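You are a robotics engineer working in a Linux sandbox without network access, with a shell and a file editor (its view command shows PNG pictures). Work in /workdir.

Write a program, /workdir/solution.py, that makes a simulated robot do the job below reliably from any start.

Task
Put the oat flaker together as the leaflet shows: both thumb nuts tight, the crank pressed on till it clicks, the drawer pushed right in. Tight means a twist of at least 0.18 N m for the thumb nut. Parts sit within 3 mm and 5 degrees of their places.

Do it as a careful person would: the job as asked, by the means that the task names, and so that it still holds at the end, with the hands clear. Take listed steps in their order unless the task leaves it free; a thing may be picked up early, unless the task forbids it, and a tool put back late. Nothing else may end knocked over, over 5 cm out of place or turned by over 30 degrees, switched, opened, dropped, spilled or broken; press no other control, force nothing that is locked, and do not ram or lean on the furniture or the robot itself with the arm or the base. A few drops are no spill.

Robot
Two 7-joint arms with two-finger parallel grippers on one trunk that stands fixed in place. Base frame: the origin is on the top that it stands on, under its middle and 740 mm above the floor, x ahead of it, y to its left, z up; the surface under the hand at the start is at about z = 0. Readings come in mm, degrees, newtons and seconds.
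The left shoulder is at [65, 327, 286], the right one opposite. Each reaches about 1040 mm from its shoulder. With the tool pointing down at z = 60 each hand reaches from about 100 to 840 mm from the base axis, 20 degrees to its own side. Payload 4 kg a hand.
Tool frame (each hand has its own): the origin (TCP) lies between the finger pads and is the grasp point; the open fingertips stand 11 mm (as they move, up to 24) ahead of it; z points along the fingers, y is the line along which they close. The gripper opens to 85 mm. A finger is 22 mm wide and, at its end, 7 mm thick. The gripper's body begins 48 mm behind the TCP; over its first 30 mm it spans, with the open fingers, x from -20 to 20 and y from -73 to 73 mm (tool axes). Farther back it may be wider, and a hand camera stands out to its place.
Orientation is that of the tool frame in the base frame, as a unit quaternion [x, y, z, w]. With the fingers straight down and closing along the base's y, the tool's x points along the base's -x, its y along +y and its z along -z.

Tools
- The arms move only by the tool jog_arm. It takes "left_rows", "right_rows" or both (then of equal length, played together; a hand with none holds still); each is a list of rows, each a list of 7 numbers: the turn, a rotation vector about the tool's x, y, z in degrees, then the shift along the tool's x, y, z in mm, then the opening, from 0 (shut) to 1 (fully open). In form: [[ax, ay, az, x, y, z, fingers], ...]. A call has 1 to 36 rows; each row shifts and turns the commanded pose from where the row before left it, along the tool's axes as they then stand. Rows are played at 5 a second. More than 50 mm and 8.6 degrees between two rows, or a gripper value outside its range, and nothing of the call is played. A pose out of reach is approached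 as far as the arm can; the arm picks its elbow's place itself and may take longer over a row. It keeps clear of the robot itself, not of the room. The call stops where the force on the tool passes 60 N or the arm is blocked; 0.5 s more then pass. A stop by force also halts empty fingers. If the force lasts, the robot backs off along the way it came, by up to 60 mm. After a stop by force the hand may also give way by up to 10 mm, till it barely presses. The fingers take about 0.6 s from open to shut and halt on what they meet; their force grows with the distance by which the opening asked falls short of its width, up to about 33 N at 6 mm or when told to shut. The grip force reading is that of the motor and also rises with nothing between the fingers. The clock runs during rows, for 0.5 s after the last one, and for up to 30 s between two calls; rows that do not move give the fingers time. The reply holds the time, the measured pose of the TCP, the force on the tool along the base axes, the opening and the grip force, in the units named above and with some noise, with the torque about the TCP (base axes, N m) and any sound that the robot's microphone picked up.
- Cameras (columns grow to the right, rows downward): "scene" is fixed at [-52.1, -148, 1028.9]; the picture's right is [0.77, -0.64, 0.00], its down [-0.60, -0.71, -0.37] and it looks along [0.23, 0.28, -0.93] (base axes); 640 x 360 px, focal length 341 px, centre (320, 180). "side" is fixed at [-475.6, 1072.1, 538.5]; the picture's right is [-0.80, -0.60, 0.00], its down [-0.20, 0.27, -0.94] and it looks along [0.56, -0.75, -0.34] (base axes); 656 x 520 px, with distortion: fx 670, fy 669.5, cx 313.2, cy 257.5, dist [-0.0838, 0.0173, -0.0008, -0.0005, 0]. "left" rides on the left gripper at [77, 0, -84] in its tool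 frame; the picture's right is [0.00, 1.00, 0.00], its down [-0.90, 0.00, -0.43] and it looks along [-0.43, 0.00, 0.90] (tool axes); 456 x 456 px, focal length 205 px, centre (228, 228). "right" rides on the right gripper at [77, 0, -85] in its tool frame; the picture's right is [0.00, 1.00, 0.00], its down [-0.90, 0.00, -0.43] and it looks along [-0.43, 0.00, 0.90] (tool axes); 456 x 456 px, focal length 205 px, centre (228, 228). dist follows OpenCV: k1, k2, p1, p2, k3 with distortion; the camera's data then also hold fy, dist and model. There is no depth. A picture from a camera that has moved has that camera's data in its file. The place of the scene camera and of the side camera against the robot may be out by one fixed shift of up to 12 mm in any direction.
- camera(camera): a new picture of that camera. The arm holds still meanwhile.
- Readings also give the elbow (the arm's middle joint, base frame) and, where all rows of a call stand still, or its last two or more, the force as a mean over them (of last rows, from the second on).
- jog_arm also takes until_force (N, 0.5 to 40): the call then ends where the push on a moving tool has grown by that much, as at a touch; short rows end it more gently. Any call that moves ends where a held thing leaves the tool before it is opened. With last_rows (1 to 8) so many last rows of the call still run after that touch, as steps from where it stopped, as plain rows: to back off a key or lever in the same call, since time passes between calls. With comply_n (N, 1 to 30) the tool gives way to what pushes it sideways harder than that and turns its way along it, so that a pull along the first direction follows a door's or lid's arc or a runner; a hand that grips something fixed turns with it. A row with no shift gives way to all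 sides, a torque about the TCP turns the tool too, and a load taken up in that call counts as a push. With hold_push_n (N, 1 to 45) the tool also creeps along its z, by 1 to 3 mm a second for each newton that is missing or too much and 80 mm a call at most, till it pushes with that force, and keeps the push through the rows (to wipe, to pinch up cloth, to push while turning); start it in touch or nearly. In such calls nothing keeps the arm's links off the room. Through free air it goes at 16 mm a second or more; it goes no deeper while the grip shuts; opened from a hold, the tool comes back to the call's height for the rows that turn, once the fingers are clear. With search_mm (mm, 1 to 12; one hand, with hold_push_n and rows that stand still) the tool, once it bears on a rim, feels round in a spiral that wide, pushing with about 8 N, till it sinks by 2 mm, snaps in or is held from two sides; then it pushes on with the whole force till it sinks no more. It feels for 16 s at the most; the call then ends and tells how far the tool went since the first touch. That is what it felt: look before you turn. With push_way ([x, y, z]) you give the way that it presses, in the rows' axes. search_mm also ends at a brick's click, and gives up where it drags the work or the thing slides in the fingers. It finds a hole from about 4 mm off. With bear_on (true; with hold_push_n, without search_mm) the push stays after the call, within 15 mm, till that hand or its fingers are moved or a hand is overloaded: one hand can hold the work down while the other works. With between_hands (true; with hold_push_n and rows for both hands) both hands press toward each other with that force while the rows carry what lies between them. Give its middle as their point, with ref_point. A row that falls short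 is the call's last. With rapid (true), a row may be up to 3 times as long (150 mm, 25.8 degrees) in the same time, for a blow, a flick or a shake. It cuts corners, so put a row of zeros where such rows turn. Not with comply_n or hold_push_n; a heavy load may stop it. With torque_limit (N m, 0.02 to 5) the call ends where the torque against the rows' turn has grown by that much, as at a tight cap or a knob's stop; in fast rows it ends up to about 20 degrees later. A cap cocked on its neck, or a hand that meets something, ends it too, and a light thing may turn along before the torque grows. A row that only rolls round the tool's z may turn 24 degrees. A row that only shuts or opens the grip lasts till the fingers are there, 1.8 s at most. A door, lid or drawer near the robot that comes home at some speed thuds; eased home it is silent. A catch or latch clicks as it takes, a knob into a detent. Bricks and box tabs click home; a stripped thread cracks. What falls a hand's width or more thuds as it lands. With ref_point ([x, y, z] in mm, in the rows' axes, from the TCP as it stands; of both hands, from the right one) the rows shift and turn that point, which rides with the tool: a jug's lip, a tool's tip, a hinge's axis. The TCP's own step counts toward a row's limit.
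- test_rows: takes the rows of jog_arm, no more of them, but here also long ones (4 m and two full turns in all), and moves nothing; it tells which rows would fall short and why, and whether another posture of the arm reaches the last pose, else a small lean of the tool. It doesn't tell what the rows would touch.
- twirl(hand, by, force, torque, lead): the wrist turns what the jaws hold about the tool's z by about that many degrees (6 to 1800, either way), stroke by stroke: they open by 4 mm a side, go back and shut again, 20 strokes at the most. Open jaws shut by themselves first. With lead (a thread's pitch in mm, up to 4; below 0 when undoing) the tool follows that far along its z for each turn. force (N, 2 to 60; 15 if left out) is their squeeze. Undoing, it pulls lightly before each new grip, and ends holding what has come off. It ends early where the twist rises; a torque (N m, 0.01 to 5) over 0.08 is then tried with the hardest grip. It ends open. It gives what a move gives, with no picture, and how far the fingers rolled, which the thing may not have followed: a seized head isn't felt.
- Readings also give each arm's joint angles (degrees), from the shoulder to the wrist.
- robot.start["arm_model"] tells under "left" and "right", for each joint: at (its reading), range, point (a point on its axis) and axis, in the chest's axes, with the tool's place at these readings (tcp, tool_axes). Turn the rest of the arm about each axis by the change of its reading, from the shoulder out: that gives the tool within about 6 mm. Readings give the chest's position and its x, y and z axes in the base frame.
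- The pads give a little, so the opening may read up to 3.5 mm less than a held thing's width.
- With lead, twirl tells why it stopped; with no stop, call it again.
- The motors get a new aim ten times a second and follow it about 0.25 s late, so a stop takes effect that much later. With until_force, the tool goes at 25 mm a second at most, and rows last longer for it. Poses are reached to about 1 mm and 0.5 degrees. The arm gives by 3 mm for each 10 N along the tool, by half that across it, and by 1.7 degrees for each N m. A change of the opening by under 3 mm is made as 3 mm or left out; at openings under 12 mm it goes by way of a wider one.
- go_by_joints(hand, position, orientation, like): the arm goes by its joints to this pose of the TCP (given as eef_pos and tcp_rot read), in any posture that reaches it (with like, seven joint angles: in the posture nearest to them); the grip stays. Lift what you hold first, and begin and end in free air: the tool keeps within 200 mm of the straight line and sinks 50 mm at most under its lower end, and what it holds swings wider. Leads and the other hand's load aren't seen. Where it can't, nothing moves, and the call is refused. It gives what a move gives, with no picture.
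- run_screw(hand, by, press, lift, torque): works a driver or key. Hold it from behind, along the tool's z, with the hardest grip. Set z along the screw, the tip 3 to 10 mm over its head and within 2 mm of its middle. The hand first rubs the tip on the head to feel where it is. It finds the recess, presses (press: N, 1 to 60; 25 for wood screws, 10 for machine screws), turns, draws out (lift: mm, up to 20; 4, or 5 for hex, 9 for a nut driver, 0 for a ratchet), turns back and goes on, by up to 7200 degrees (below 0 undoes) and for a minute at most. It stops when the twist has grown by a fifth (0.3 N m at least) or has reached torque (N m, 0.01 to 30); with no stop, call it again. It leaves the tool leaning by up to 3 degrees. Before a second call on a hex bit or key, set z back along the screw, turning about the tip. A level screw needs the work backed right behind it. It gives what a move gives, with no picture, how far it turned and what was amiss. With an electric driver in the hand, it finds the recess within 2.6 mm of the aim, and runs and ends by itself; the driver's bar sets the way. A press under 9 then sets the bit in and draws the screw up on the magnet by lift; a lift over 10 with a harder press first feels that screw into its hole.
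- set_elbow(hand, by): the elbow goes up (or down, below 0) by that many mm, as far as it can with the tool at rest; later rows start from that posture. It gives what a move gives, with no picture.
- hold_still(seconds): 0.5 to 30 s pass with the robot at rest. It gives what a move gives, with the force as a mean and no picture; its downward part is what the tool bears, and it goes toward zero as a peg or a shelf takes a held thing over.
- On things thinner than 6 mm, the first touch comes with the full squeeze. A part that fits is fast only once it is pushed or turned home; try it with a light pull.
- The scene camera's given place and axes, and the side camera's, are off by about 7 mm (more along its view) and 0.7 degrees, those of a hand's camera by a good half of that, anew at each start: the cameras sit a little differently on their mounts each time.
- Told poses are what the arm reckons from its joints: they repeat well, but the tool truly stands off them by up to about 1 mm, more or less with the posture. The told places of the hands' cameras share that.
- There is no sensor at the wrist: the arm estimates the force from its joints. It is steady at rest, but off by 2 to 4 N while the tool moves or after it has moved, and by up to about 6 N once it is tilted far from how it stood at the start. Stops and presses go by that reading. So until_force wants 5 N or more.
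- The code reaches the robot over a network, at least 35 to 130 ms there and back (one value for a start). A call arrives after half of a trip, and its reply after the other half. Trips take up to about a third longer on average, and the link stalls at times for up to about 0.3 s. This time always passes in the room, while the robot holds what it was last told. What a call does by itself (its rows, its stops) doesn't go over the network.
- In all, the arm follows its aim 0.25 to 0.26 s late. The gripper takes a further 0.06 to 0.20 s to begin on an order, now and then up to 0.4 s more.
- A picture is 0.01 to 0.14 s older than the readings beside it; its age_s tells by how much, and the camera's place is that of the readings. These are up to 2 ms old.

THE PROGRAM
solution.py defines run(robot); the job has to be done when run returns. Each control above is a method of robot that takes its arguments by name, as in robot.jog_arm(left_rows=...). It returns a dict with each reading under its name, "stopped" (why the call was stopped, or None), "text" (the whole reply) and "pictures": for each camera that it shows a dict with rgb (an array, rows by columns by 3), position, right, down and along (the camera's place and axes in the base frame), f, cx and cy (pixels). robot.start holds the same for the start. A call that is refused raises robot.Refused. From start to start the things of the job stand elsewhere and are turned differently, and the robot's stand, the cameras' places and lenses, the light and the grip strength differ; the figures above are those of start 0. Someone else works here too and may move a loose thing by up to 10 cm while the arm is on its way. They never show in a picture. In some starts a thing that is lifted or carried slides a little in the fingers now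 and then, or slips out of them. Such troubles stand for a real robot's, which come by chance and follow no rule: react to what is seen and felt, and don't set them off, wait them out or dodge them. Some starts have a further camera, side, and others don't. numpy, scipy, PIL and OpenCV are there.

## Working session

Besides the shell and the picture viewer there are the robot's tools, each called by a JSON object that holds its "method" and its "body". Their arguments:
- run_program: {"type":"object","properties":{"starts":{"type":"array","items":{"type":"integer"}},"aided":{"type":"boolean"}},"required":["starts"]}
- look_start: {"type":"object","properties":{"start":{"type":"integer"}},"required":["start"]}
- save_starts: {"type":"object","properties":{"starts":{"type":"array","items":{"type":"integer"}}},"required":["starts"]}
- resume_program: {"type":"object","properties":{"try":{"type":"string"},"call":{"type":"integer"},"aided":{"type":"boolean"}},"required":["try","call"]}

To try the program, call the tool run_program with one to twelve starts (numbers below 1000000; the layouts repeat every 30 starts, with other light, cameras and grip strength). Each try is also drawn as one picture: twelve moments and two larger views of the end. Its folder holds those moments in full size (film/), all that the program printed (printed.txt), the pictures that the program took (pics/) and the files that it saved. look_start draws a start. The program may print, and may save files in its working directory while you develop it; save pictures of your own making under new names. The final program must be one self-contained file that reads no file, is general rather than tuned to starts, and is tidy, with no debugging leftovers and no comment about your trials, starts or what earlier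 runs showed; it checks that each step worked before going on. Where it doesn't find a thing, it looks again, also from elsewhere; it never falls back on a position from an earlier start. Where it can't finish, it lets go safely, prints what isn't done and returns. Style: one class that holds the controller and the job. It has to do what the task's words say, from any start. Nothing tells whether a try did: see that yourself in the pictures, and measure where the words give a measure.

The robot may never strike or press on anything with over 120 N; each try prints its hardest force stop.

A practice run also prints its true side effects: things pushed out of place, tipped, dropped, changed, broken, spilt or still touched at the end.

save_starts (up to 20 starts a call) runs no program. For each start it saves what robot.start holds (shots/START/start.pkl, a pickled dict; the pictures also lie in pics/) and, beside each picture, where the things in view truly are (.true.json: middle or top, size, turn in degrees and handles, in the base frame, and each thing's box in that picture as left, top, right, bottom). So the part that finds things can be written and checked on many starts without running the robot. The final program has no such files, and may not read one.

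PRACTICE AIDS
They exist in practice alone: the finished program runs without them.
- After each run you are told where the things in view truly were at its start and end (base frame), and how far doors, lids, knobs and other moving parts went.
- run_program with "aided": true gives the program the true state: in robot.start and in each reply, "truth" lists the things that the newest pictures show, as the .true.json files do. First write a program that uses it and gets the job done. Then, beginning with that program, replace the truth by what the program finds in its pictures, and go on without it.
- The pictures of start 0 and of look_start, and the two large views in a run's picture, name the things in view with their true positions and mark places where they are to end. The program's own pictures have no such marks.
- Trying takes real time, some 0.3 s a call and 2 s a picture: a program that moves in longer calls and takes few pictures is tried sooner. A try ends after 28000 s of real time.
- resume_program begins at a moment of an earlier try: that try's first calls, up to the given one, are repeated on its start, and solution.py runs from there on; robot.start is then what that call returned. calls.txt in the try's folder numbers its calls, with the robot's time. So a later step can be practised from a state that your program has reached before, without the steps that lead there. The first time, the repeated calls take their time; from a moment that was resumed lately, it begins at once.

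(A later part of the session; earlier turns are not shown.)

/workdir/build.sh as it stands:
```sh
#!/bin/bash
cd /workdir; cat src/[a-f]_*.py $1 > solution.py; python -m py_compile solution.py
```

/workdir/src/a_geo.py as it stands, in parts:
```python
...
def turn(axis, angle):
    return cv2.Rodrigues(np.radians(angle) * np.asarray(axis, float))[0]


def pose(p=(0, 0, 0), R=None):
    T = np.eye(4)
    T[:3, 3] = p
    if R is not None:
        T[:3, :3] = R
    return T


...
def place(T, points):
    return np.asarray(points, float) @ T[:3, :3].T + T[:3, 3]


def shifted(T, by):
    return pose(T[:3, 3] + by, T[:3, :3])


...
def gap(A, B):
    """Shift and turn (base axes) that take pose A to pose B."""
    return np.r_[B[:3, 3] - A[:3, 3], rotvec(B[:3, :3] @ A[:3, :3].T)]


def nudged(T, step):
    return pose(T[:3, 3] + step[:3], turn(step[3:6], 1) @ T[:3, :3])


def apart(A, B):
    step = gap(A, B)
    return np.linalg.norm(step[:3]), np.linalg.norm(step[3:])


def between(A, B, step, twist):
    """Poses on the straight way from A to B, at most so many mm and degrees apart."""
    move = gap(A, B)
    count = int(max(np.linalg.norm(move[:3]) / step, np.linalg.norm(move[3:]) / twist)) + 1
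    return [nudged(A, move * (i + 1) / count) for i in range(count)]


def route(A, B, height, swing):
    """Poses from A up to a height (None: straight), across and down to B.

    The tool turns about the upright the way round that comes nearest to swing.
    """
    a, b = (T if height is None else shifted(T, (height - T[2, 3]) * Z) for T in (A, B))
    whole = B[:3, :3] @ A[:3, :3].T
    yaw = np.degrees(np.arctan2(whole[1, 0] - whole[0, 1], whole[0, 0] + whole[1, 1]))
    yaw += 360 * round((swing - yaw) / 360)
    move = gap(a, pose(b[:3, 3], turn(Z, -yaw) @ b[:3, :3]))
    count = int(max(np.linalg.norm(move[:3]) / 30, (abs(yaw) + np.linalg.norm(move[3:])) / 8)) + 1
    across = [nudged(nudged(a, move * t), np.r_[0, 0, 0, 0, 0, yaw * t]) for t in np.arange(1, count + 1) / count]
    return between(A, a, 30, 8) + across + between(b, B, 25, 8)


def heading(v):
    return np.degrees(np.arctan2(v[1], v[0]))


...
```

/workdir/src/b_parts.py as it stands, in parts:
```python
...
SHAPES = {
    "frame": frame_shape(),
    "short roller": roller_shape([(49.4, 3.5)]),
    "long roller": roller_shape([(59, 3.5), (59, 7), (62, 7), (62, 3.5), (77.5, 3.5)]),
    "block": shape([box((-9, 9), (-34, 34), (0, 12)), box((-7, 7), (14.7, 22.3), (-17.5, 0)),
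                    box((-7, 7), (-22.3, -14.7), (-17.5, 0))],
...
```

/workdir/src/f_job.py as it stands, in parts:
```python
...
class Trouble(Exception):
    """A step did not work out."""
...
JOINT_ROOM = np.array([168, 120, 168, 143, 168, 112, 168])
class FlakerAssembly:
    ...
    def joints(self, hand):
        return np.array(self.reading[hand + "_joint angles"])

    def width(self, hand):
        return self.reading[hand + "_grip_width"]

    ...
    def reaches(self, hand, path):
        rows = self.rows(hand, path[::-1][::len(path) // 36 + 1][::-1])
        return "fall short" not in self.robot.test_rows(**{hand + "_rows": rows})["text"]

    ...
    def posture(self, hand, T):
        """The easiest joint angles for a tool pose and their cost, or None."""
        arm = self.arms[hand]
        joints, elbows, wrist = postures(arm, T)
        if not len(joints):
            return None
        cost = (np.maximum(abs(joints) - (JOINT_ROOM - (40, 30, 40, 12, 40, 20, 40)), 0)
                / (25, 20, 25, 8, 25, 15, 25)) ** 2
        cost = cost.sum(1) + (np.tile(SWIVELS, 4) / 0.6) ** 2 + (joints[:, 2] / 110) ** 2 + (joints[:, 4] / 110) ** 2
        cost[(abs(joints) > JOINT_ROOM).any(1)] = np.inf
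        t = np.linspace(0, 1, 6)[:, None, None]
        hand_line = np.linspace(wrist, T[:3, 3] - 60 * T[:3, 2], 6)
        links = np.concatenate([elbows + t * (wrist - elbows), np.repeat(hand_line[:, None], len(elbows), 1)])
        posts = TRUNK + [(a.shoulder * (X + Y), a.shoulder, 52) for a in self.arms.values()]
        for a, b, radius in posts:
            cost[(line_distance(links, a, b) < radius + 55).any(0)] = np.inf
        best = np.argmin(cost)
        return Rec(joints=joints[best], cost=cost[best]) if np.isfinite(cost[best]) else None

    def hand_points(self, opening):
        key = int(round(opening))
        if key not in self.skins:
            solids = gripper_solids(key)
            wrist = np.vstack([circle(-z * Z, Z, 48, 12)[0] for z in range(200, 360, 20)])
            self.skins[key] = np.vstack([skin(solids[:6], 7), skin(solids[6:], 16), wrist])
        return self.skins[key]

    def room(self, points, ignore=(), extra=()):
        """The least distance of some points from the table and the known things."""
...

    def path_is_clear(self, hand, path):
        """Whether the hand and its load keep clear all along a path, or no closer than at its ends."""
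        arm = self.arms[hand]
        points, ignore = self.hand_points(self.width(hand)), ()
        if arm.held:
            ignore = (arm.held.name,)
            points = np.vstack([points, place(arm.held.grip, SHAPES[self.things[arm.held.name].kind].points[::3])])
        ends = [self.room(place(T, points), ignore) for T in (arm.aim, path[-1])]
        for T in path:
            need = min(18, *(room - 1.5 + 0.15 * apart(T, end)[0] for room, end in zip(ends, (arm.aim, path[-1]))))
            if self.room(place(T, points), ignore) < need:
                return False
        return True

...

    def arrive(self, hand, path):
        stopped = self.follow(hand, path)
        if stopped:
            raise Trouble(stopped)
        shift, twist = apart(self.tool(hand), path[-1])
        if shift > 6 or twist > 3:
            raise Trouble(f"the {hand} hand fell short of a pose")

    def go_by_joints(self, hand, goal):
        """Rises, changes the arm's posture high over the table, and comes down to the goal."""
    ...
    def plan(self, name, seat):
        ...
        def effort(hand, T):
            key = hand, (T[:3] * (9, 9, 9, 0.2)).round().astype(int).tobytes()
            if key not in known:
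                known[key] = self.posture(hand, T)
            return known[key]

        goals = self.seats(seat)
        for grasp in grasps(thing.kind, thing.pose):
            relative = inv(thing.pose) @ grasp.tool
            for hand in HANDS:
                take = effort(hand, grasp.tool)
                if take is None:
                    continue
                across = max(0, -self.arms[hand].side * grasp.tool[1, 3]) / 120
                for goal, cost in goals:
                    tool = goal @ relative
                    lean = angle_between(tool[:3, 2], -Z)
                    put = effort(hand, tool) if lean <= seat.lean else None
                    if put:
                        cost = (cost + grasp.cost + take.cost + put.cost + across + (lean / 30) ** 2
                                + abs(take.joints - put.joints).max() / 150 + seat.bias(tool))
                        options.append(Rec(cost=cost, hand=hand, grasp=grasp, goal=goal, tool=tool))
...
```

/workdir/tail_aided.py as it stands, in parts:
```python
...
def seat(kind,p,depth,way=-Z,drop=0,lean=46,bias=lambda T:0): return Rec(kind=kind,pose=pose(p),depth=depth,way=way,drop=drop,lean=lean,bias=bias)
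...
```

View /workdir/tmp/o.png

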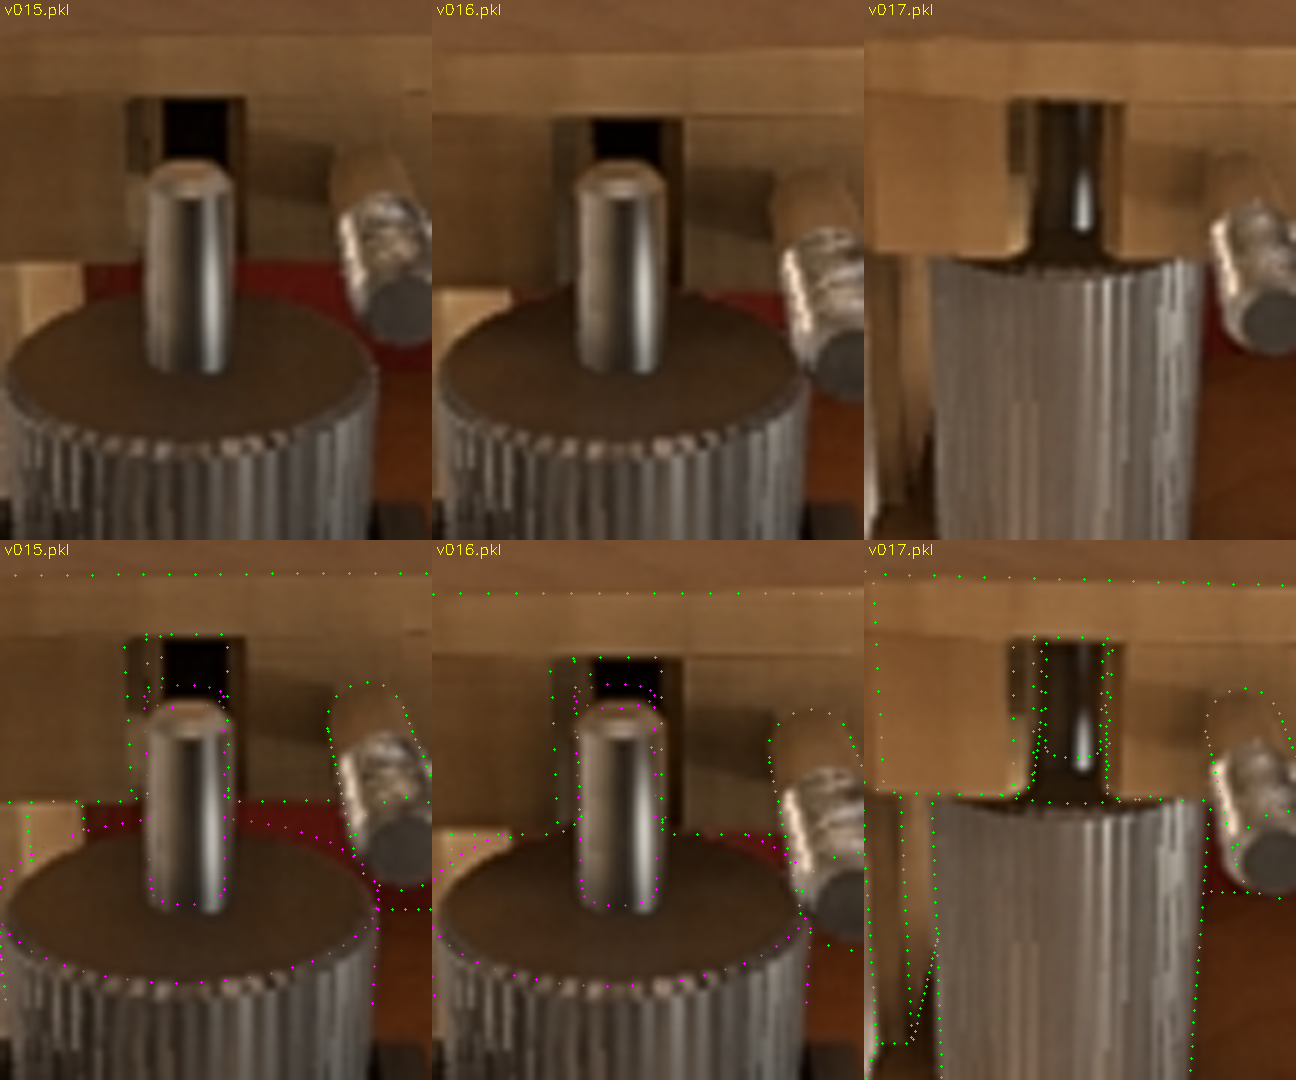

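```bash
cd /workdir && python - <<'E'
import re
s=open('src/f_job.py').read()
s=s.replace("""        cost[(abs(joints) > JOINT_ROOM).any(1)] = np.inf
""","""        cost += (np.maximum(55 - joints[:, 3], 0) / 12) ** 2
        cost[(abs(joints) > JOINT_ROOM).any(1)] = np.inf
""")
s=s.replace("""                if take is None:
                    continue
""","""                if take is None or effort(hand, shifted(grasp.tool, 110 * Z)) is None:
                    continue
""")
s=s.replace("""                    if put:
""","""                    if put and effort(hand, shifted(tool, -(seat.depth + 20) * way)):
""")
open('src/f_job.py','w').write(s)
E
./build.sh tail_aided.py
```

```text
(no output)
```

{"method": "run_program", "body": {"starts": [3], "aided": true}}

```text
start 3: the program crashed; ended at 182 s after 134 calls; force stops 0; side effects: none; picture: runs/008_start3/film.png
truly, at the start (base frame, mm): oat flaker frame middle [300.0, 95.0, 78.0], turned -78.0 degrees; short roller middle [339.0, 383.0, 28.0], turned 0.0 degrees; long roller middle [279.0, 368.0, 28.0], turned 0.0 degrees; bearing block middle [233.0, 259.0, 23.0], turned -90.0 degrees; bearing block middle [454.0, 150.0, 15.0], turned -173.0 degrees; roller cover middle [218.0, 372.0, 21.0], turned -90.0 degrees; oat hopper middle [407.0, -40.0, 39.0], turned 121.0 degrees; oat drawer middle [269.0, -362.0, 31.0], turned -177.0 degrees; thumb nut middle [258.0, -253.0, 17.0], turned -87.0 degrees; thumb nut middle [318.0, -250.0, 17.0], turned -87.0 degrees; flaker crank middle [370.0, -360.0, 19.0], turned -92.0 degrees; oat flaker leaflet middle [587.0, 282.0, 133.0], turned -89.0 degrees; hopper board middle [322.0, -325.0, 9.0], turned -87.0 degrees; roller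 board middle [280.0, 338.0, 16.0], turned -90.0 degrees
truly, at the end (base frame, mm): oat flaker frame middle [300.0, 95.0, 78.0], turned -78.0 degrees; short roller middle [337.0, 101.0, 100.0], turned 12.0 degrees; long roller middle [305.0, 81.0, 100.0], turned 12.0 degrees; bearing block middle [310.0, 140.0, 119.0], turned -78.0 degrees; bearing block middle [441.0, 143.0, 27.0], turned 177.0 degrees; roller cover middle [217.0, 372.0, 21.0], turned -90.0 degrees; oat hopper middle [407.0, -40.0, 39.0], turned 121.0 degrees; oat drawer middle [269.0, -362.0, 31.0], turned -177.0 degrees; thumb nut middle [258.0, -253.0, 17.0], turned -87.0 degrees; thumb nut middle [318.0, -250.0, 17.0], turned -87.0 degrees; flaker crank middle [370.0, -360.0, 19.0], turned -92.0 degrees; oat flaker leaflet middle [587.0, 282.0, 133.0], turned -89.0 degrees; roller board middle [280.0, 338.0, 16.0], turned -90.0 degrees
held [-0.55 -0.14  0.98 -0.01 -0.93  0.6 ] 0.61 197
  frame [-0.18  0.06  0.22 -0.04  0.04  0.14] 0.73 407
   [pic 21 ]
  held [-0.28  0.14  0.32 -0.   -0.28  0.06] 0.6 193
  frame [-0.11  0.06  0.13  0.04 -0.06 -0.02] 0.74 369
  insert left 15.9 off [ 0.03  0.36 15.86 -0.13  0.03 -0.11] [ 0.2  0.8 -1.2] False
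   [pic 22 ]
  frame [ 0.37  0.22 -0.38  0.03  0.   -0.18] 0.71 712
  lying long roller [ 0.84  0.25 -1.11 -0.3  -0.06 -0.19] 0.72 186
== plan block 1 left cost 1.5 lean -20 tool z [-0.33 -0.07 -0.94] x [ 0.92  0.19 -0.34]
   [pic 23 ]
   [pic 24 ]
  lying block 1 [ 1.22  0.15  0.26 -2.08 -0.51  0.57] 0.9 380
picked block 1 left lean -20 width 18.0 36.6 [ 13.3  30.    2.6 135.7 -12.7  33.8   0.8]
  lifted [-0.7 -0.5 -0.3] 18.0
   [pic 25 ]
  held [1.54 0.15 1.48 0.03 0.6  0.24] 0.65 97
  frame [-0.36 -0.09 -0.59 -0.03 -0.01  0.04] 0.71 544
   [pic 26 ]
  held [-1.25 -0.15  0.4  -0.01 -1.15 -0.25] 0.66 96
  frame [-0.28 -0.22  0.14 -0.02  0.05  0.07] 0.73 533
  insert left 1.5 off [ 0.14  0.23  1.49 -0.01  0.18  0.04] [ 0.3 -0.1  0.1] True
   [pic 27 ]
  frame [ 0.08 -0.12 -0.2  -0.04  0.   -0.06] 0.75 536
  lying block 1 [-0.1   0.03  0.14 -0.41 -0.28  0.09] 0.65 140
== plan block 2 left cost 0.4 lean 0 tool z [ 0. -0. -1.] x [-0.98 -0.2  -0.  ]
   gbj left [ 25.6  20.    1.  107.6 -12.7  68.6 -30.2] -> [ 24.56  28.65   0.   103.9    0.    47.45  58.44]
      at [ 23.1  28.8  -1.6 104.    1.   47.3  57.6]
   [pic 28 ]
   [pic 29 ]
  lying block 2 [ 0.65  0.32 -0.44  0.31 -0.29 -0.41] 0.85 275
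picked block 2 left lean 0 width 18.0 36.7 [ 23.5  38.6  -1.6 108.2   2.4  33.3  56.8]
  lifted [ 1.5  1.  -0.8] 18.0
Traceback (most recent call last):
  File "solution.py", line 1043, in run
    hand,variant=j.fit_part(name,s)
                 ~~~~~~~~~~^^^^^^^^
  File "solution.py", line 997, in fit_part
    tool = self.line_up(hand, seat, variant)
  File "solution.py", line 954, in line_up
    self.travel(hand, hover)
    ~~~~~~~~~~~^^^^^^^^^^^^^
  File "solution.py", line 740, in travel
    return self.arrive(hand, path)
           ~~~~~~~~~~~^^^^^^^^^^^^
  File "solution.py", line 746, in arrive
    raise Trouble(stopped)
<run_path>.Trouble: stopped in row 9 (left hand): the held thing left the tool; the commanded pose is now the measured one
```

```bash
cd /workdir && tail -8 runs/008_start3/calls.txt | cut -c1-400; head -40 runs/008_start3/printed.txt | grep -v pic
```

```text
127 171.9 s jog_arm
128 171.9 s camera
129 173.2 s jog_arm
130 175.8 s jog_arm
131 177.4 s jog_arm
132 179.3 s jog_arm
133 179.5 s test_rows
134 181.7 s jog_arm
   gbj right [  70.5   26.7   22.3   94.3  -16.7   56.9 -132.2] -> [58.41 29.02 -0.   87.94 -0.81 59.61 11.98]
      at [56.5 29.2 -2.9 87.8  1.  59.6 10.7]
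right camera [ 2.16  3.68 -6.75  0.2   0.01  0.21] frame [319.65  99.09  -0.28] 0.6785227741903992 6
   gbj right [56.5 29.2 -2.9 87.8  1.  59.6 10.7] -> [-48.37   6.47   0.    86.14  -0.    87.39 118.37]
      at [-45.6   6.1   3.4  86.6  -0.3  87.  119. ]
   gbj left [-77.    8.8 -34.1  85.1   5.1  87.9 113. ] -> [ 39.18  13.88   0.   111.79  -3.62  56.17 122.89]
      at [ 38.1  14.   -1.3 111.7  -3.   56.3 122. ]
   gbj left [  69.6   10.1   41.1  119.9  -16.1   50.3 -109.1] -> [ 40.23  11.    -0.   115.71  -2.26  50.28  31.17]
      at [ 46.9  11.    8.2 115.9  -4.5  50.3  33.9]
left camera [ 4.13 -0.62 -7.12  0.08 -0.15 -0.17] frame [320.17  99.06  -0.41] 0.7441403628075813 6
== plan short roller left cost 0.7 lean 0 tool z [ 0.  0. -1.] x [ 0.2  -0.98  0.  ]
  lying short roller [ 0.18 -0.05 -0.4   0.66  0.    0.37] 0.73 385
  lifted [-1.2 -0.2 -3.3] 35.5
  held [-1.14 -0.02  1.47  0.01 -0.72 -0.71] 0.67 144
  frame [-0.22 -0.15 -0.   -0.   -0.05 -0.19] 0.75 454
  held [ 0.07 -0.3   0.38 -0.   -0.09  0.12] 0.61 139
  frame [ 0.58 -0.08  0.06 -0.02 -0.08  0.01] 0.76 445
  insert left -0.9 off [ 0.16 -0.9  -0.87  0.48  0.22  0.09] [ 0.6 -1.5  2.4] False
  frame [-0.08  0.01  0.04  0.    0.07  0.14] 0.77 736
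  lying short roller [ 0.08 -1.97  0.22  0.21  0.04  0.04] 0.72 121
== plan long roller left cost 1.4 lean 0 tool z [ 0.21  0.04 -0.98] x [ 0.2  -0.98  0.  ]
```

View /workdir/runs/008_start3/film.png

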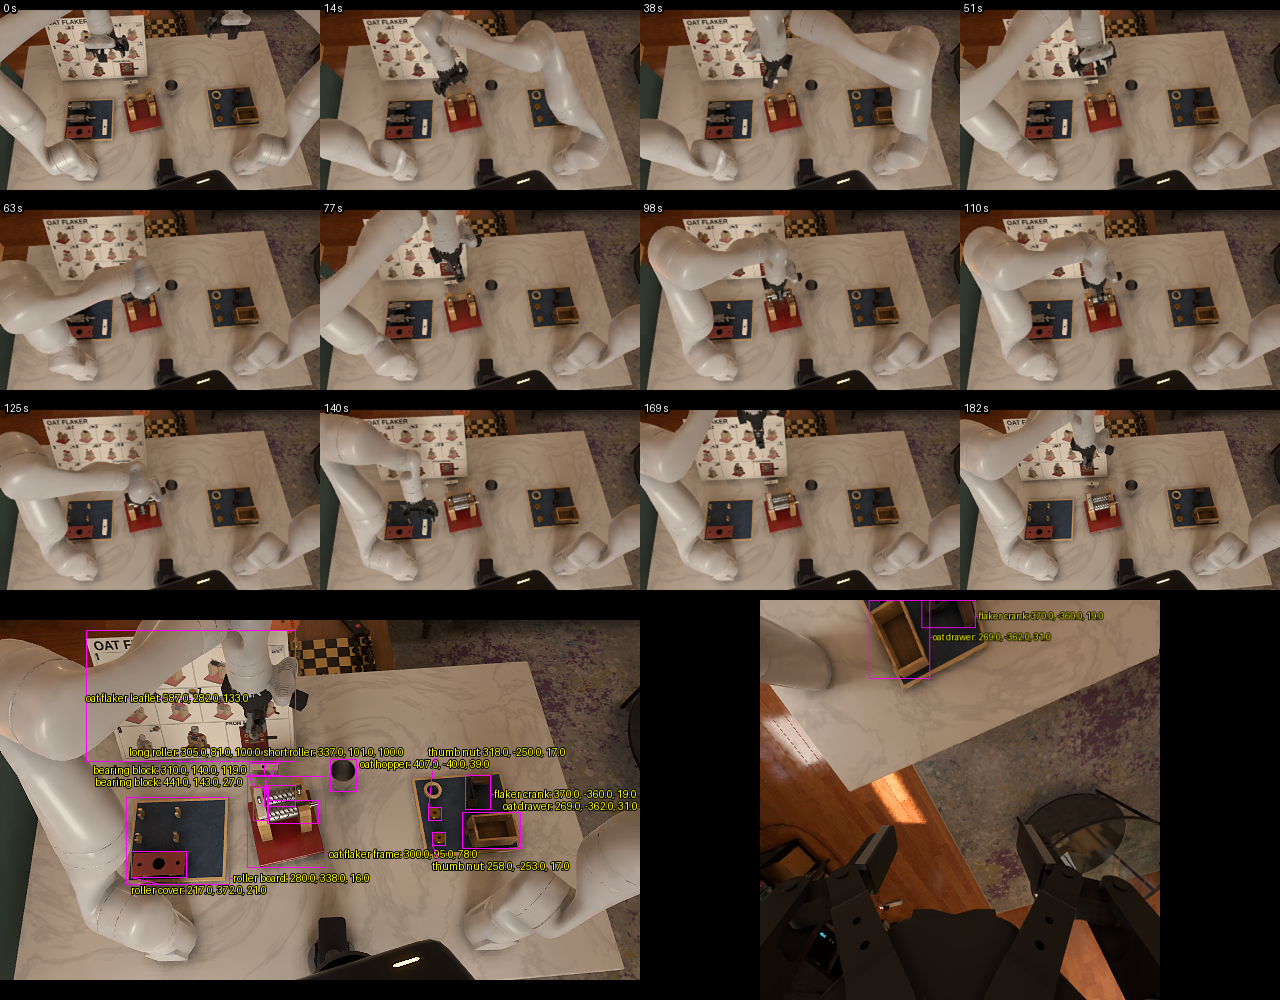

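```bash
cd /workdir
python - <<'E'
s=open('src/a_geo.py').read()
a=s.index('def route(');b=s.index('def heading(')
s=s[:a]+'''def sweep(A, B, swing):
    """Poses from A to B, both included, turning about the upright the way round nearest to swing."""
    whole = B[:3, :3] @ A[:3, :3].T
    yaw = np.degrees(np.arctan2(whole[1, 0] - whole[0, 1], whole[0, 0] + whole[1, 1]))
    yaw += 360 * round((swing - yaw) / 360)
    move = gap(A, pose(B[:3, 3], turn(Z, -yaw) @ B[:3, :3]))
    count = int(max(np.linalg.norm(move[:3]) / 24, (abs(yaw) + np.linalg.norm(move[3:])) / 8)) + 1
    return [nudged(nudged(A, move * t), np.r_[0, 0, 0, 0, 0, yaw * t]) for t in np.linspace(0, 1, count + 1)]


def raised(T, height):
    return shifted(T, (height - T[2, 3]) * Z)


'''+s[b:]
open('src/a_geo.py','w').write(s)
s=open('src/f_job.py').read()
a=s.index('    def path_is_clear(');b=s.index('    def arrive(')
s=s[:a]+'''    def route(self, hand, goal, swing):
        """A path to the goal that keeps as low over the things as is safe, or None."""
        arm = self.arms[hand]
        points, ignore = self.hand_points(self.width(hand)), ()
        if arm.held:
            ignore = (arm.held.name,)
            points = np.vstack([points, place(arm.held.grip, SHAPES[self.things[arm.held.name].kind].points[::3])])
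        ends = [(T, self.room(place(T, points), ignore)) for T in (arm.aim, goal)]
        line, heights = sweep(arm.aim, goal, swing), []
        for T in line:
            need = min(16, *(room - 1.5 + 0.3 * np.linalg.norm((T - end)[:2, 3]) for end, room in ends))
            lowest = min(arm.aim[2, 3], goal[2, 3]) if arm.held else T[2, 3]
            clear = (h for h in np.arange(lowest, 450, 12)
                     if self.room(place(raised(T, h), points), ignore) >= need and self.posture(hand, raised(T, h)))
            heights.append(next(clear, None))
            if heights[-1] is None:
                return None
        if any(h > T[2, 3] + 1 for h, T in zip(heights, line)) or arm.held:
            heights = np.r_[heights[0], heights, heights[-1]]
            heights = np.max([heights[:-2], heights[1:-1], heights[2:]], 0)
            heights[0], heights[-1] = max(heights[0], arm.aim[2, 3]), max(heights[-1], goal[2, 3])
            heights = np.minimum(np.maximum.accumulate(heights), np.maximum.accumulate(heights[::-1])[::-1])
        stops = [arm.aim] + [raised(T, h) for T, h in zip(line, heights)] + [goal]
        return [T for a, b in zip(stops, stops[1:]) if sum(apart(a, b)) > 0.01 for T in between(a, b, 32, 8.3)] or [goal]

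    def travel(self, hand, goal):
        """Brings the hand to a pose in free air."""
        arm = self.arms[hand]
        plan = self.posture(hand, goal)
        if plan is None:
            raise Trouble("a pose is out of reach")
        change = (plan.joints - self.joints(hand)) * arm.signs
        if arm.held or abs(change[[0, 2, 4]]).max() < 110:
            path = self.route(hand, goal, change[::2].sum())
            if path and self.reaches(hand, path):
                return self.arrive(hand, path)
        self.go_by_joints(hand, goal)

'''+s[b:]
open('src/f_job.py','w').write(s)
E
./build.sh tail_aided.py
```

```text
(no output)
```

{"method": "run_program", "body": {"starts": [7], "aided": true}}

```text
start 7: the program crashed; ended at 287 s after 145 calls; force stops 0; side effects: none; picture: runs/009_start7/film.png
truly, at the start (base frame, mm): oat flaker frame middle [316.0, 51.0, 78.0], turned -87.0 degrees; short roller middle [347.0, 337.0, 28.0], turned 6.0 degrees; long roller middle [289.0, 317.0, 28.0], turned 6.0 degrees; bearing block middle [240.0, 197.0, 23.0], turned 89.0 degrees; bearing block middle [383.0, 232.0, 23.0], turned -72.0 degrees; roller cover middle [227.0, 315.0, 21.0], turned -84.0 degrees; oat hopper middle [427.0, -70.0, 39.0], turned 94.0 degrees; oat drawer middle [291.0, -403.0, 31.0], turned -174.0 degrees; thumb nut middle [274.0, -294.0, 17.0], turned -84.0 degrees; thumb nut middle [334.0, -288.0, 17.0], turned -84.0 degrees; flaker crank middle [392.0, -395.0, 19.0], turned -89.0 degrees; oat flaker leaflet middle [583.0, 204.0, 133.0], turned -85.0 degrees; hopper board middle [342.0, -362.0, 9.0], turned -84.0 degrees; roller board middle [293.0, 286.0, 16.0], turned -84.0 degrees
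truly, at the end (base frame, mm): oat flaker frame middle [316.0, 51.0, 78.0], turned -87.0 degrees; short roller middle [355.0, 52.0, 100.0], turned 3.0 degrees; long roller middle [320.0, 35.0, 136.0], turned 4.0 degrees; bearing block middle [333.0, 94.0, 137.0], turned 63.0 degrees; bearing block middle [328.0, 8.0, 152.0], turned -91.0 degrees; roller cover middle [227.0, 315.0, 21.0], turned -84.0 degrees; oat hopper middle [427.0, -70.0, 39.0], turned 94.0 degrees; oat drawer middle [291.0, -403.0, 31.0], turned -174.0 degrees; thumb nut middle [274.0, -294.0, 17.0], turned -84.0 degrees; thumb nut middle [334.0, -288.0, 17.0], turned -84.0 degrees; flaker crank middle [392.0, -395.0, 19.0], turned -89.0 degrees; hopper board middle [342.0, -362.0, 9.0], turned -84.0 degrees
0. -1.] x [ 1.    0.06 -0.  ]
   [pic 28 ]
   [pic 29 ]
  lying block 2 [ 0.02 -0.09  0.19  0.02 -0.97 -0.5 ] 0.88 277
picked block 2 left lean 0 width 17.9 31.9 [ 27.1  30.1  13.3 127.7 -16.3  22.7 -18. ]
  lifted [ 0.1 -0.6 -1.3] 17.9
   [pic 30 ]
  held [-0.01 -0.25  1.53  0.03 -2.87 -0.1 ] 0.66 87
  frame [-0.22  0.4   0.1   0.12 -0.04  0.1 ] 0.66 396
   [pic 31 ]
  held [-0.11  0.06  2.03  0.04  2.35  0.22] 0.88 90
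  frame [ 0.3  -0.11 -0.    0.04 -0.04  0.05] 0.64 376
  insert left 39.3 off [ 1.04 -0.36 39.3  -0.03  0.17  0.06] [2.  1.8 4. ] True
  search: None  [ 2.64 -0.86 37.1  -0.38  0.39 -0.28] [1.7 2.1 9.9]
  insert left 38.0 off [-0.82 -1.23 38.    0.12 -0.34  1.15] [0.8 1.5 3.7] True
  search: None  [-2.02 -2.33 36.3  -0.22 -0.35 -0.34] [5.3 0.9 6.9]
  insert left 37.5 off [ 0.68 -1.02 37.51 -0.01  0.23  0.46] [2.  0.9 3.6] True
  search: None  [-4.72  1.88 34.51  0.    0.11 -0.69] [-0.5 -0.7  7. ]
   [pic 32 ]
  frame [-0.12  0.04 -0.08 -0.01  0.01 -0.05] 0.6 417
  lying block 2 [-6.68  0.64 -0.04  3.44  0.93 -1.08] 0.33 120
== plan cover right cost 3.1 lean 0 tool z [ 0.  0. -1.] x [-0.06  1.    0.  ]
   gbj left [ 57.   19.7  10.1  98.1  -3.2  62.2 -48.7] -> [-48.37   6.43   0.    86.22   0.    87.35 118.37]
      at [-43.6   6.3   5.8  86.4  -0.7  87.3 119.4]
   gbj right [-46.3   6.4   2.4  86.2  -0.2  87.4 118.7] -> [75.49 59.35 -0.   45.26 -0.   75.39 20.51]
Traceback (most recent call last):
  File "solution.py", line 1046, in run
    hand,variant=j.fit_part(name,s)
                 ~~~~~~~~~~^^^^^^^^
  File "solution.py", line 999, in fit_part
    self.pick(name, option)
    ~~~~~~~~~^^^^^^^^^^^^^^
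  File "solution.py", line 931, in pick
    self.travel(hand, shifted(grasp.tool, (rise + 40) * Z))
    ~~~~~~~~~~~^^^^^^^^^^^^^^^^^^^^^^^^^^^^^^^^^^^^^^^^^^^^
  File "solution.py", line 744, in travel
    self.go_by_joints(hand, goal)
    ~~~~~~~~~~~~~~~~~^^^^^^^^^^^^
  File "solution.py", line 1041, in g2
    def g2(h,goal): print('   gbj',h,j.joints(h),'->',j.posture(h,goal).joints);gbj(h,goal);print('      at',j.joints(h))
                                                                                ~~~^^^^^^^^
  File "solution.py", line 779, in go_by_joints
    raise Trouble(reason)
<run_path>.Trouble: no posture found
```

```bash
cd /workdir && grep -v pic runs/009_start7/printed.txt | sed -n 8,48p; python ov.py tmp/o.png 3 1.6 c=90,130,366,400 runs/009_start7/v0{15,16,17,20,21,22}.pkl
```

```text
left camera [-0.08 -0.37  1.26 -0.14  0.14  0.05] frame [336.1   51.99  -0.27] 0.731997599076638 6
== plan short roller left cost 0.6 lean 0 tool z [ 0.  0. -1.] x [ 0.06 -1.   -0.  ]
  lying short roller [-0.09  0.02 -1.03 -0.15 -0.02  0.04] 0.67 386
  lifted [ 1.1 -0.7 -2.7] 35.5
  held [ 0.79 -0.06 -0.09 -0.    0.54 -0.19] 0.68 142
  frame [ 0.32  0.1   0.16  0.07 -0.11 -0.04] 0.75 470
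  held [-0.37  0.14  0.24 -0.   -0.17 -0.01] 0.59 138
  frame [-0.13 -0.29 -0.04 -0.1   0.07  0.01] 0.74 465
  insert left -0.8 off [ 0.02  0.16 -0.84 -0.37  0.2   0.1 ] [-0.2  0.6  0.3] False
  frame [-0.18  0.09 -0.13  0.03 -0.02  0.03] 0.73 759
  lying short roller [ 0.32 -1.69  0.27  0.2   0.01  0.37] 0.73 120
== plan long roller left cost 1.2 lean 0 tool z [ 0.21  0.01 -0.98] x [ 0.06 -1.   -0.  ]
  lying long roller [-0.49 -0.27 -1.22 -0.47 -0.05  0.34] 0.77 498
  lifted [ 1.2 -0.2 -2. ] 35.5
  held [1.3  0.14 0.79 0.01 1.98 0.27] 0.35 194
  frame [ 0.13  0.23  0.17 -0.05  0.06  0.08] 0.75 356
  held [ 0.   -0.14 -0.01  0.01  1.28  0.18] 0.38 197
  frame [ 0.06 -0.06 -0.15  0.04  0.   -0.  ] 0.73 357
  insert left 27.9 off [ 0.67  0.93 27.94  0.47 -0.24  0.27] [ 3.   1.  -2.2] True
  search: stopped in row 3 (left hand): it sank and bears again, or is held from two sides; the commanded pose is now the measured one  [-0.83  4.03 20.64 -3.97 -0.36  1.51] [ 2.7  0.6 -1.2]
  insert left 20.3 off [ 0.29 -0.01 20.34 -0.19 -0.02  0.23] [ 2.3  1.3 -1.2] True
  search: None  [ 1.59 -4.11 15.44 -1.34 -0.66  2.96] [-0.1 -1.5  6.2]
  insert left 15.5 off [ 0.09 -0.01 15.54  0.06  0.09  0.17] [ 1.6 -0.7 -2. ] True
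  frame [-0.03  0.06 -0.02 -0.   -0.03 -0.13] 0.7 652
  lying long roller [-1.76  4.65 -0.3   0.11  0.01 -1.48] 0.33 174
== plan block 1 left cost 1.3 lean -10 tool z [-0.17 -0.01 -0.98] x [ 0.98  0.06 -0.17]
  lying block 1 [ 0.04  0.46  0.07  0.41 -0.94  0.08] 0.94 288
  lifted [1.7 1.4 0.4] 17.9
  held [ 0.46  0.01  1.37 -0.25  0.78 -0.09] 0.69 80
  frame [-0.15  0.48 -0.47  0.15  0.01 -0.05] 0.71 559
  held [-0.55  0.14  0.26 -0.24 -0.29  0.02] 0.72 85
  frame [-0.17 -0.24  0.35 -0.02  0.05  0.12] 0.69 561
  insert left 1.8 off [-0.04  0.48  1.79 -0.07  0.07 -0.06] [2.2 1.  0.7] True
  search: None  [-0.04  0.58  0.09 -0.75 -0.18  1.27] [ 4.2 -0.5  9. ]
  insert left 0.2 off [-0.1   0.4   0.18  0.   -0.11  0.  ] [ 4.2 -0.4  0.6] True
  frame [-0.08 -0.01 -0.13 -0.12  0.05 -0.09] 0.71 558
  lying block 1 [ 0.02  0.54  0.01  1.31 -0.34  0.08] 0.78 140
== plan block 2 left cost 0.2 lean 0 tool z [-0.  0. -1.] x [ 1.    0.06 -0.  ]
  lying block 2 [ 0.02 -0.09  0.19  0.02 -0.97 -0.5 ] 0.88 277
  lifted [ 0.1 -0.6 -1.3] 17.9
  held [-0.01 -0.25  1.53  0.03 -2.87 -0.1 ] 0.66 87
```

View /workdir/tmp/o.png

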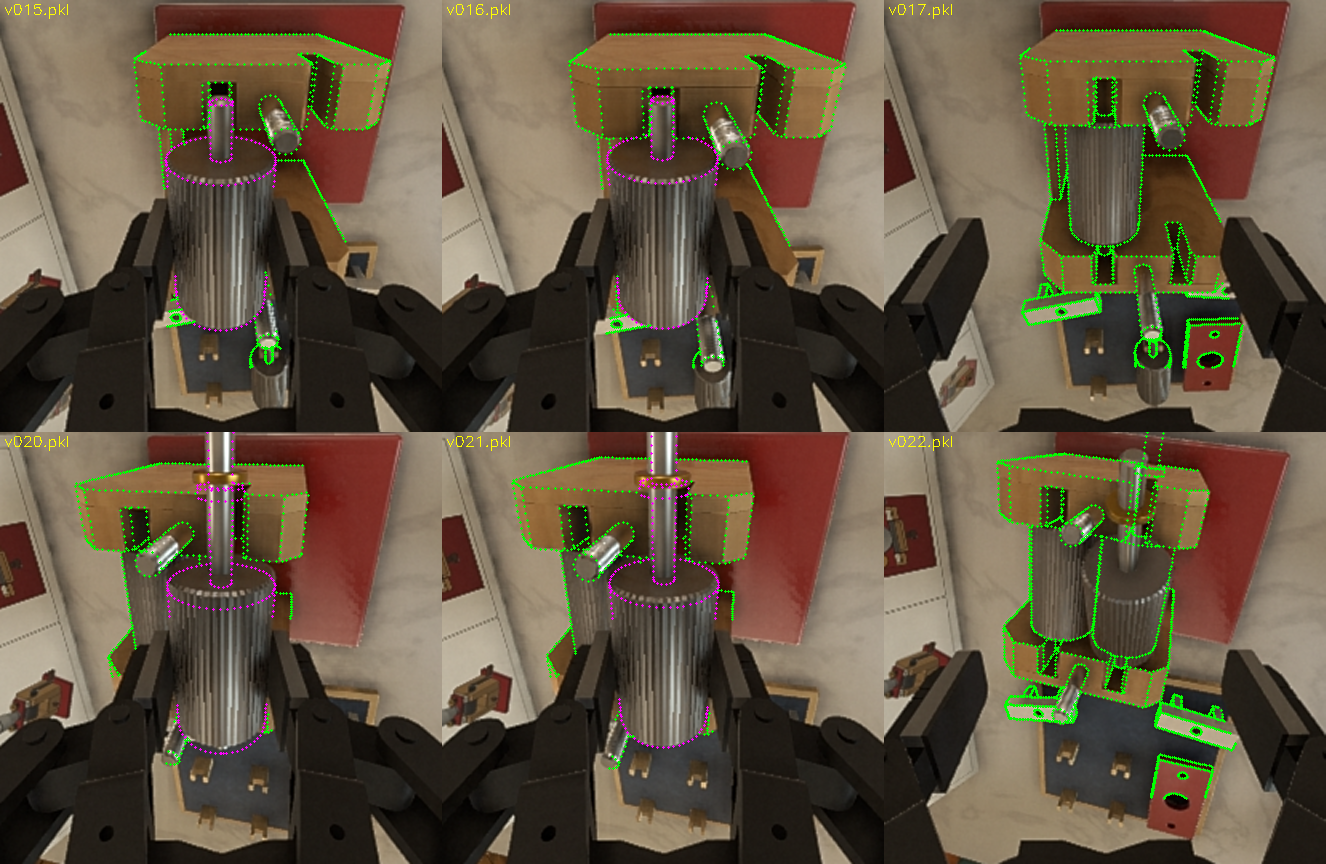

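```bash
cd /workdir && cat geofit2.py | head -60; python ov.py tmp/o.png 3 3.6 c=170,100,290,330 raw runs/007_start3/v021.pkl runs/008_start3/v021.pkl runs/009_start7/v021.pkl
```

```text
from geofit import *
R='runs/005_start3/'; dr=np.load('tmp/d3.npy')[1]; dl=np.load('tmp/d3l.npy')
T=pose((320,99.2,0),turn(Z,-78.3));files=sorted(glob.glob(R+'fr_*.pkl'))
par=defaults(frame);par.update(wz=72,wy=46,yf=-45,yb=51,s0=14.3,s1=22.7,l0=0.6)
F,TF,dl=geofit(frame,par,T,files,dl,[5,5,2,.3,.3,3],True,fixed=('top','xo','sx','xi','xm','cf','cb'),reaches=(3,2,1.5,1.2,1,1))
def long_roller(h=31.5,r=18,e0=-49.5,e1=78.5,c0=60,c1=63,cr=7,sr=4):
    return shape(turned=[((0,0,0),X,[(e0,sr),(-h,sr),(-h,r),(h,r),(h,sr),(c0,sr),(c0,cr),(c1,cr),(c1,sr),(e1,sr)])],step=2)
def block(w=9,L=34,t=12,lw=8,y0=14.5,y1=22.5,tp=1.5,th=4,hr=4.5,lz=18):
    return shape([box((-w,w),(-L,L),(0,t))]+[prism((-lw,lw),[(s*y0,0),(s*y1,0),(s*y1,th-lz),(s*(y1-tp),-lz),(s*(y0+tp),-lz),(s*y0,th-lz)]) for s in(-1,1)],holes=[((0,0,t),Z,hr)],step=2)
def cover(a=57,b=26,t=6,hx=42,hr=4.5,cr=13):
    return shape([box((-a,a),(-b,b),(0,t))],holes=[((hx,0,t),Z,hr),((-hx,0,t),Z,hr),((0,0,t),Z,cr)],step=2)
def drawer(a=31,b=47.5,h=46,t=5,fl=4,kz=23,k0=9,k1=20,kr=10):
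    return shape([box((-a,a),(-b,b),(0,fl)),box((-a,t-a),(-b,b),(0,h)),box((a-t,a),(-b,b),(0,h)),box((-a,a),(-b,t-b),(0,h)),box((-a,a),(b-t,b),(0,h))],turned=[((0,-b,kz),-Y,[(0,4),(k0,4),(k0,kr),(k1,kr)])])
def nut(r=14,h=17,hr=4.2,z0=0): return shape(turned=[((0,0,0),Z,[(z0,r),(h,r)])],holes=[((0,0,h),Z,hr)],step=1.5)
def crank(hl=22,hr=10,br=4.5,a0=17,a1=23,aw=6,al=66,rad=60,g0=23,g1=66,gr=11,gc=4,ge=6):
    return shape([box((a0,a1),(-aw,aw),(-al,0))],turned=[((0,0,0),X,[(0,hr),(hl,hr)]),((0,0,-rad),X,[(g0,ge),(g0+gc,gr),(g1-gc,gr),(g1,ge)])],holes=[((0,0,0),X,br)],step=1.5)
def hopper(r=29,ri=27.5,z1=48,z2=14,r2=17,fr=19,f0=8,f1=11,sr=12):
    return shape(turned=[((0,0,0),Z,[(0,sr),(f0,sr),(f0,fr),(f1,fr),(f1,r2),(z2,r2),(z1,r),(78,r)])],holes=[((0,0,78),Z,ri)],step=2)
rb=sorted(glob.glob(R+'rb_*.pkl'));hb=sorted(glob.glob(R+'hb_*.pkl'));ho=sorted(glob.glob(R+'ho_*.pkl'))
sp=[3,3,1,.3,.3,2];ims=[]
f1,T1,_=geofit(long_roller,defaults(long_roller),pose((279,384,28),turn(Z,-90)),rb,dl,sp,reaches=(3,2,2,1.5,1.2,1),perview=.25)
ims+=[draw(mkview(rb[i],dl),[(f1,T1)],4,8,1.5,size=450) for i in(1,6)]
f2,T2,_=geofit(block,defaults(block),pose((233,259,26),turn(Z,-90)),rb+files[:3],dl,sp,reaches=(3,2,2,1.5,1.2,1),perview=.25)
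ims+=[draw(mkview(rb[i],dl),[(f2,T2)],5,8,1.3,size=450) for i in(8,11)]
f3,T3,_=geofit(cover,defaults(cover),pose((218,372,18),turn(Z,-90)),rb,dl,sp,reaches=(3,2,2,1.5,1.2,1),perview=.25)
Td=pose((269,-362,8),turn(Z,-177))@pose((0,10,0))
f4,T4,dr=geofit(drawer,defaults(drawer),Td,hb,dr,[3,3,.5,.3,.3,2],True,fixed=('a','h'),reaches=(6,4,3,2,2,1.5,1.2,1),perview=.25)
ims+=[draw(mkview(hb[i],dr),[(f4,T4)],4,8,1.5,size=450) for i in(0,12)]
f5,T5,_=geofit(nut,defaults(nut),pose((318,-250,8)),hb,dr,sp,fixed=('h',),reaches=(3,2,2,1.5,1.2,1),perview=.25)
ims+=[draw(mkview(hb[i],dr),[(f5,T5)],6,8,1.5,size=450) for i in(3,)]
Tc=pose((370,-360,19),turn(Z,-92))@spin(X,90)@pose((-33,0,30))
Tc=pose((339,-327,18.5),turn(Z,-87))@spin(X,90)
f6,T6,_=geofit(crank,defaults(crank),Tc,hb,dr,[3,3,1,1,1,2],reaches=(4,3,2,2,1.5,1.2,1),perview=.25)
ims+=[draw(mkview(hb[i],dr),[(f6,T6)],5,8,2.5,size=450) for i in(1,6,11)]
f7,T7,_=geofit(hopper,defaults(hopper),pose((407,-40,0)),ho,dr,sp,reaches=(4,3,2,2,1.5,1.2,1),perview=.25)
ims+=[draw(mkview(ho[i],dr),[(f7,T7)],4,8,1.2,size=450) for i in(1,3)]
np.save('tmp/d3.npy',[dl,dr])
mont(ims,'tmp/a.png',4)
```

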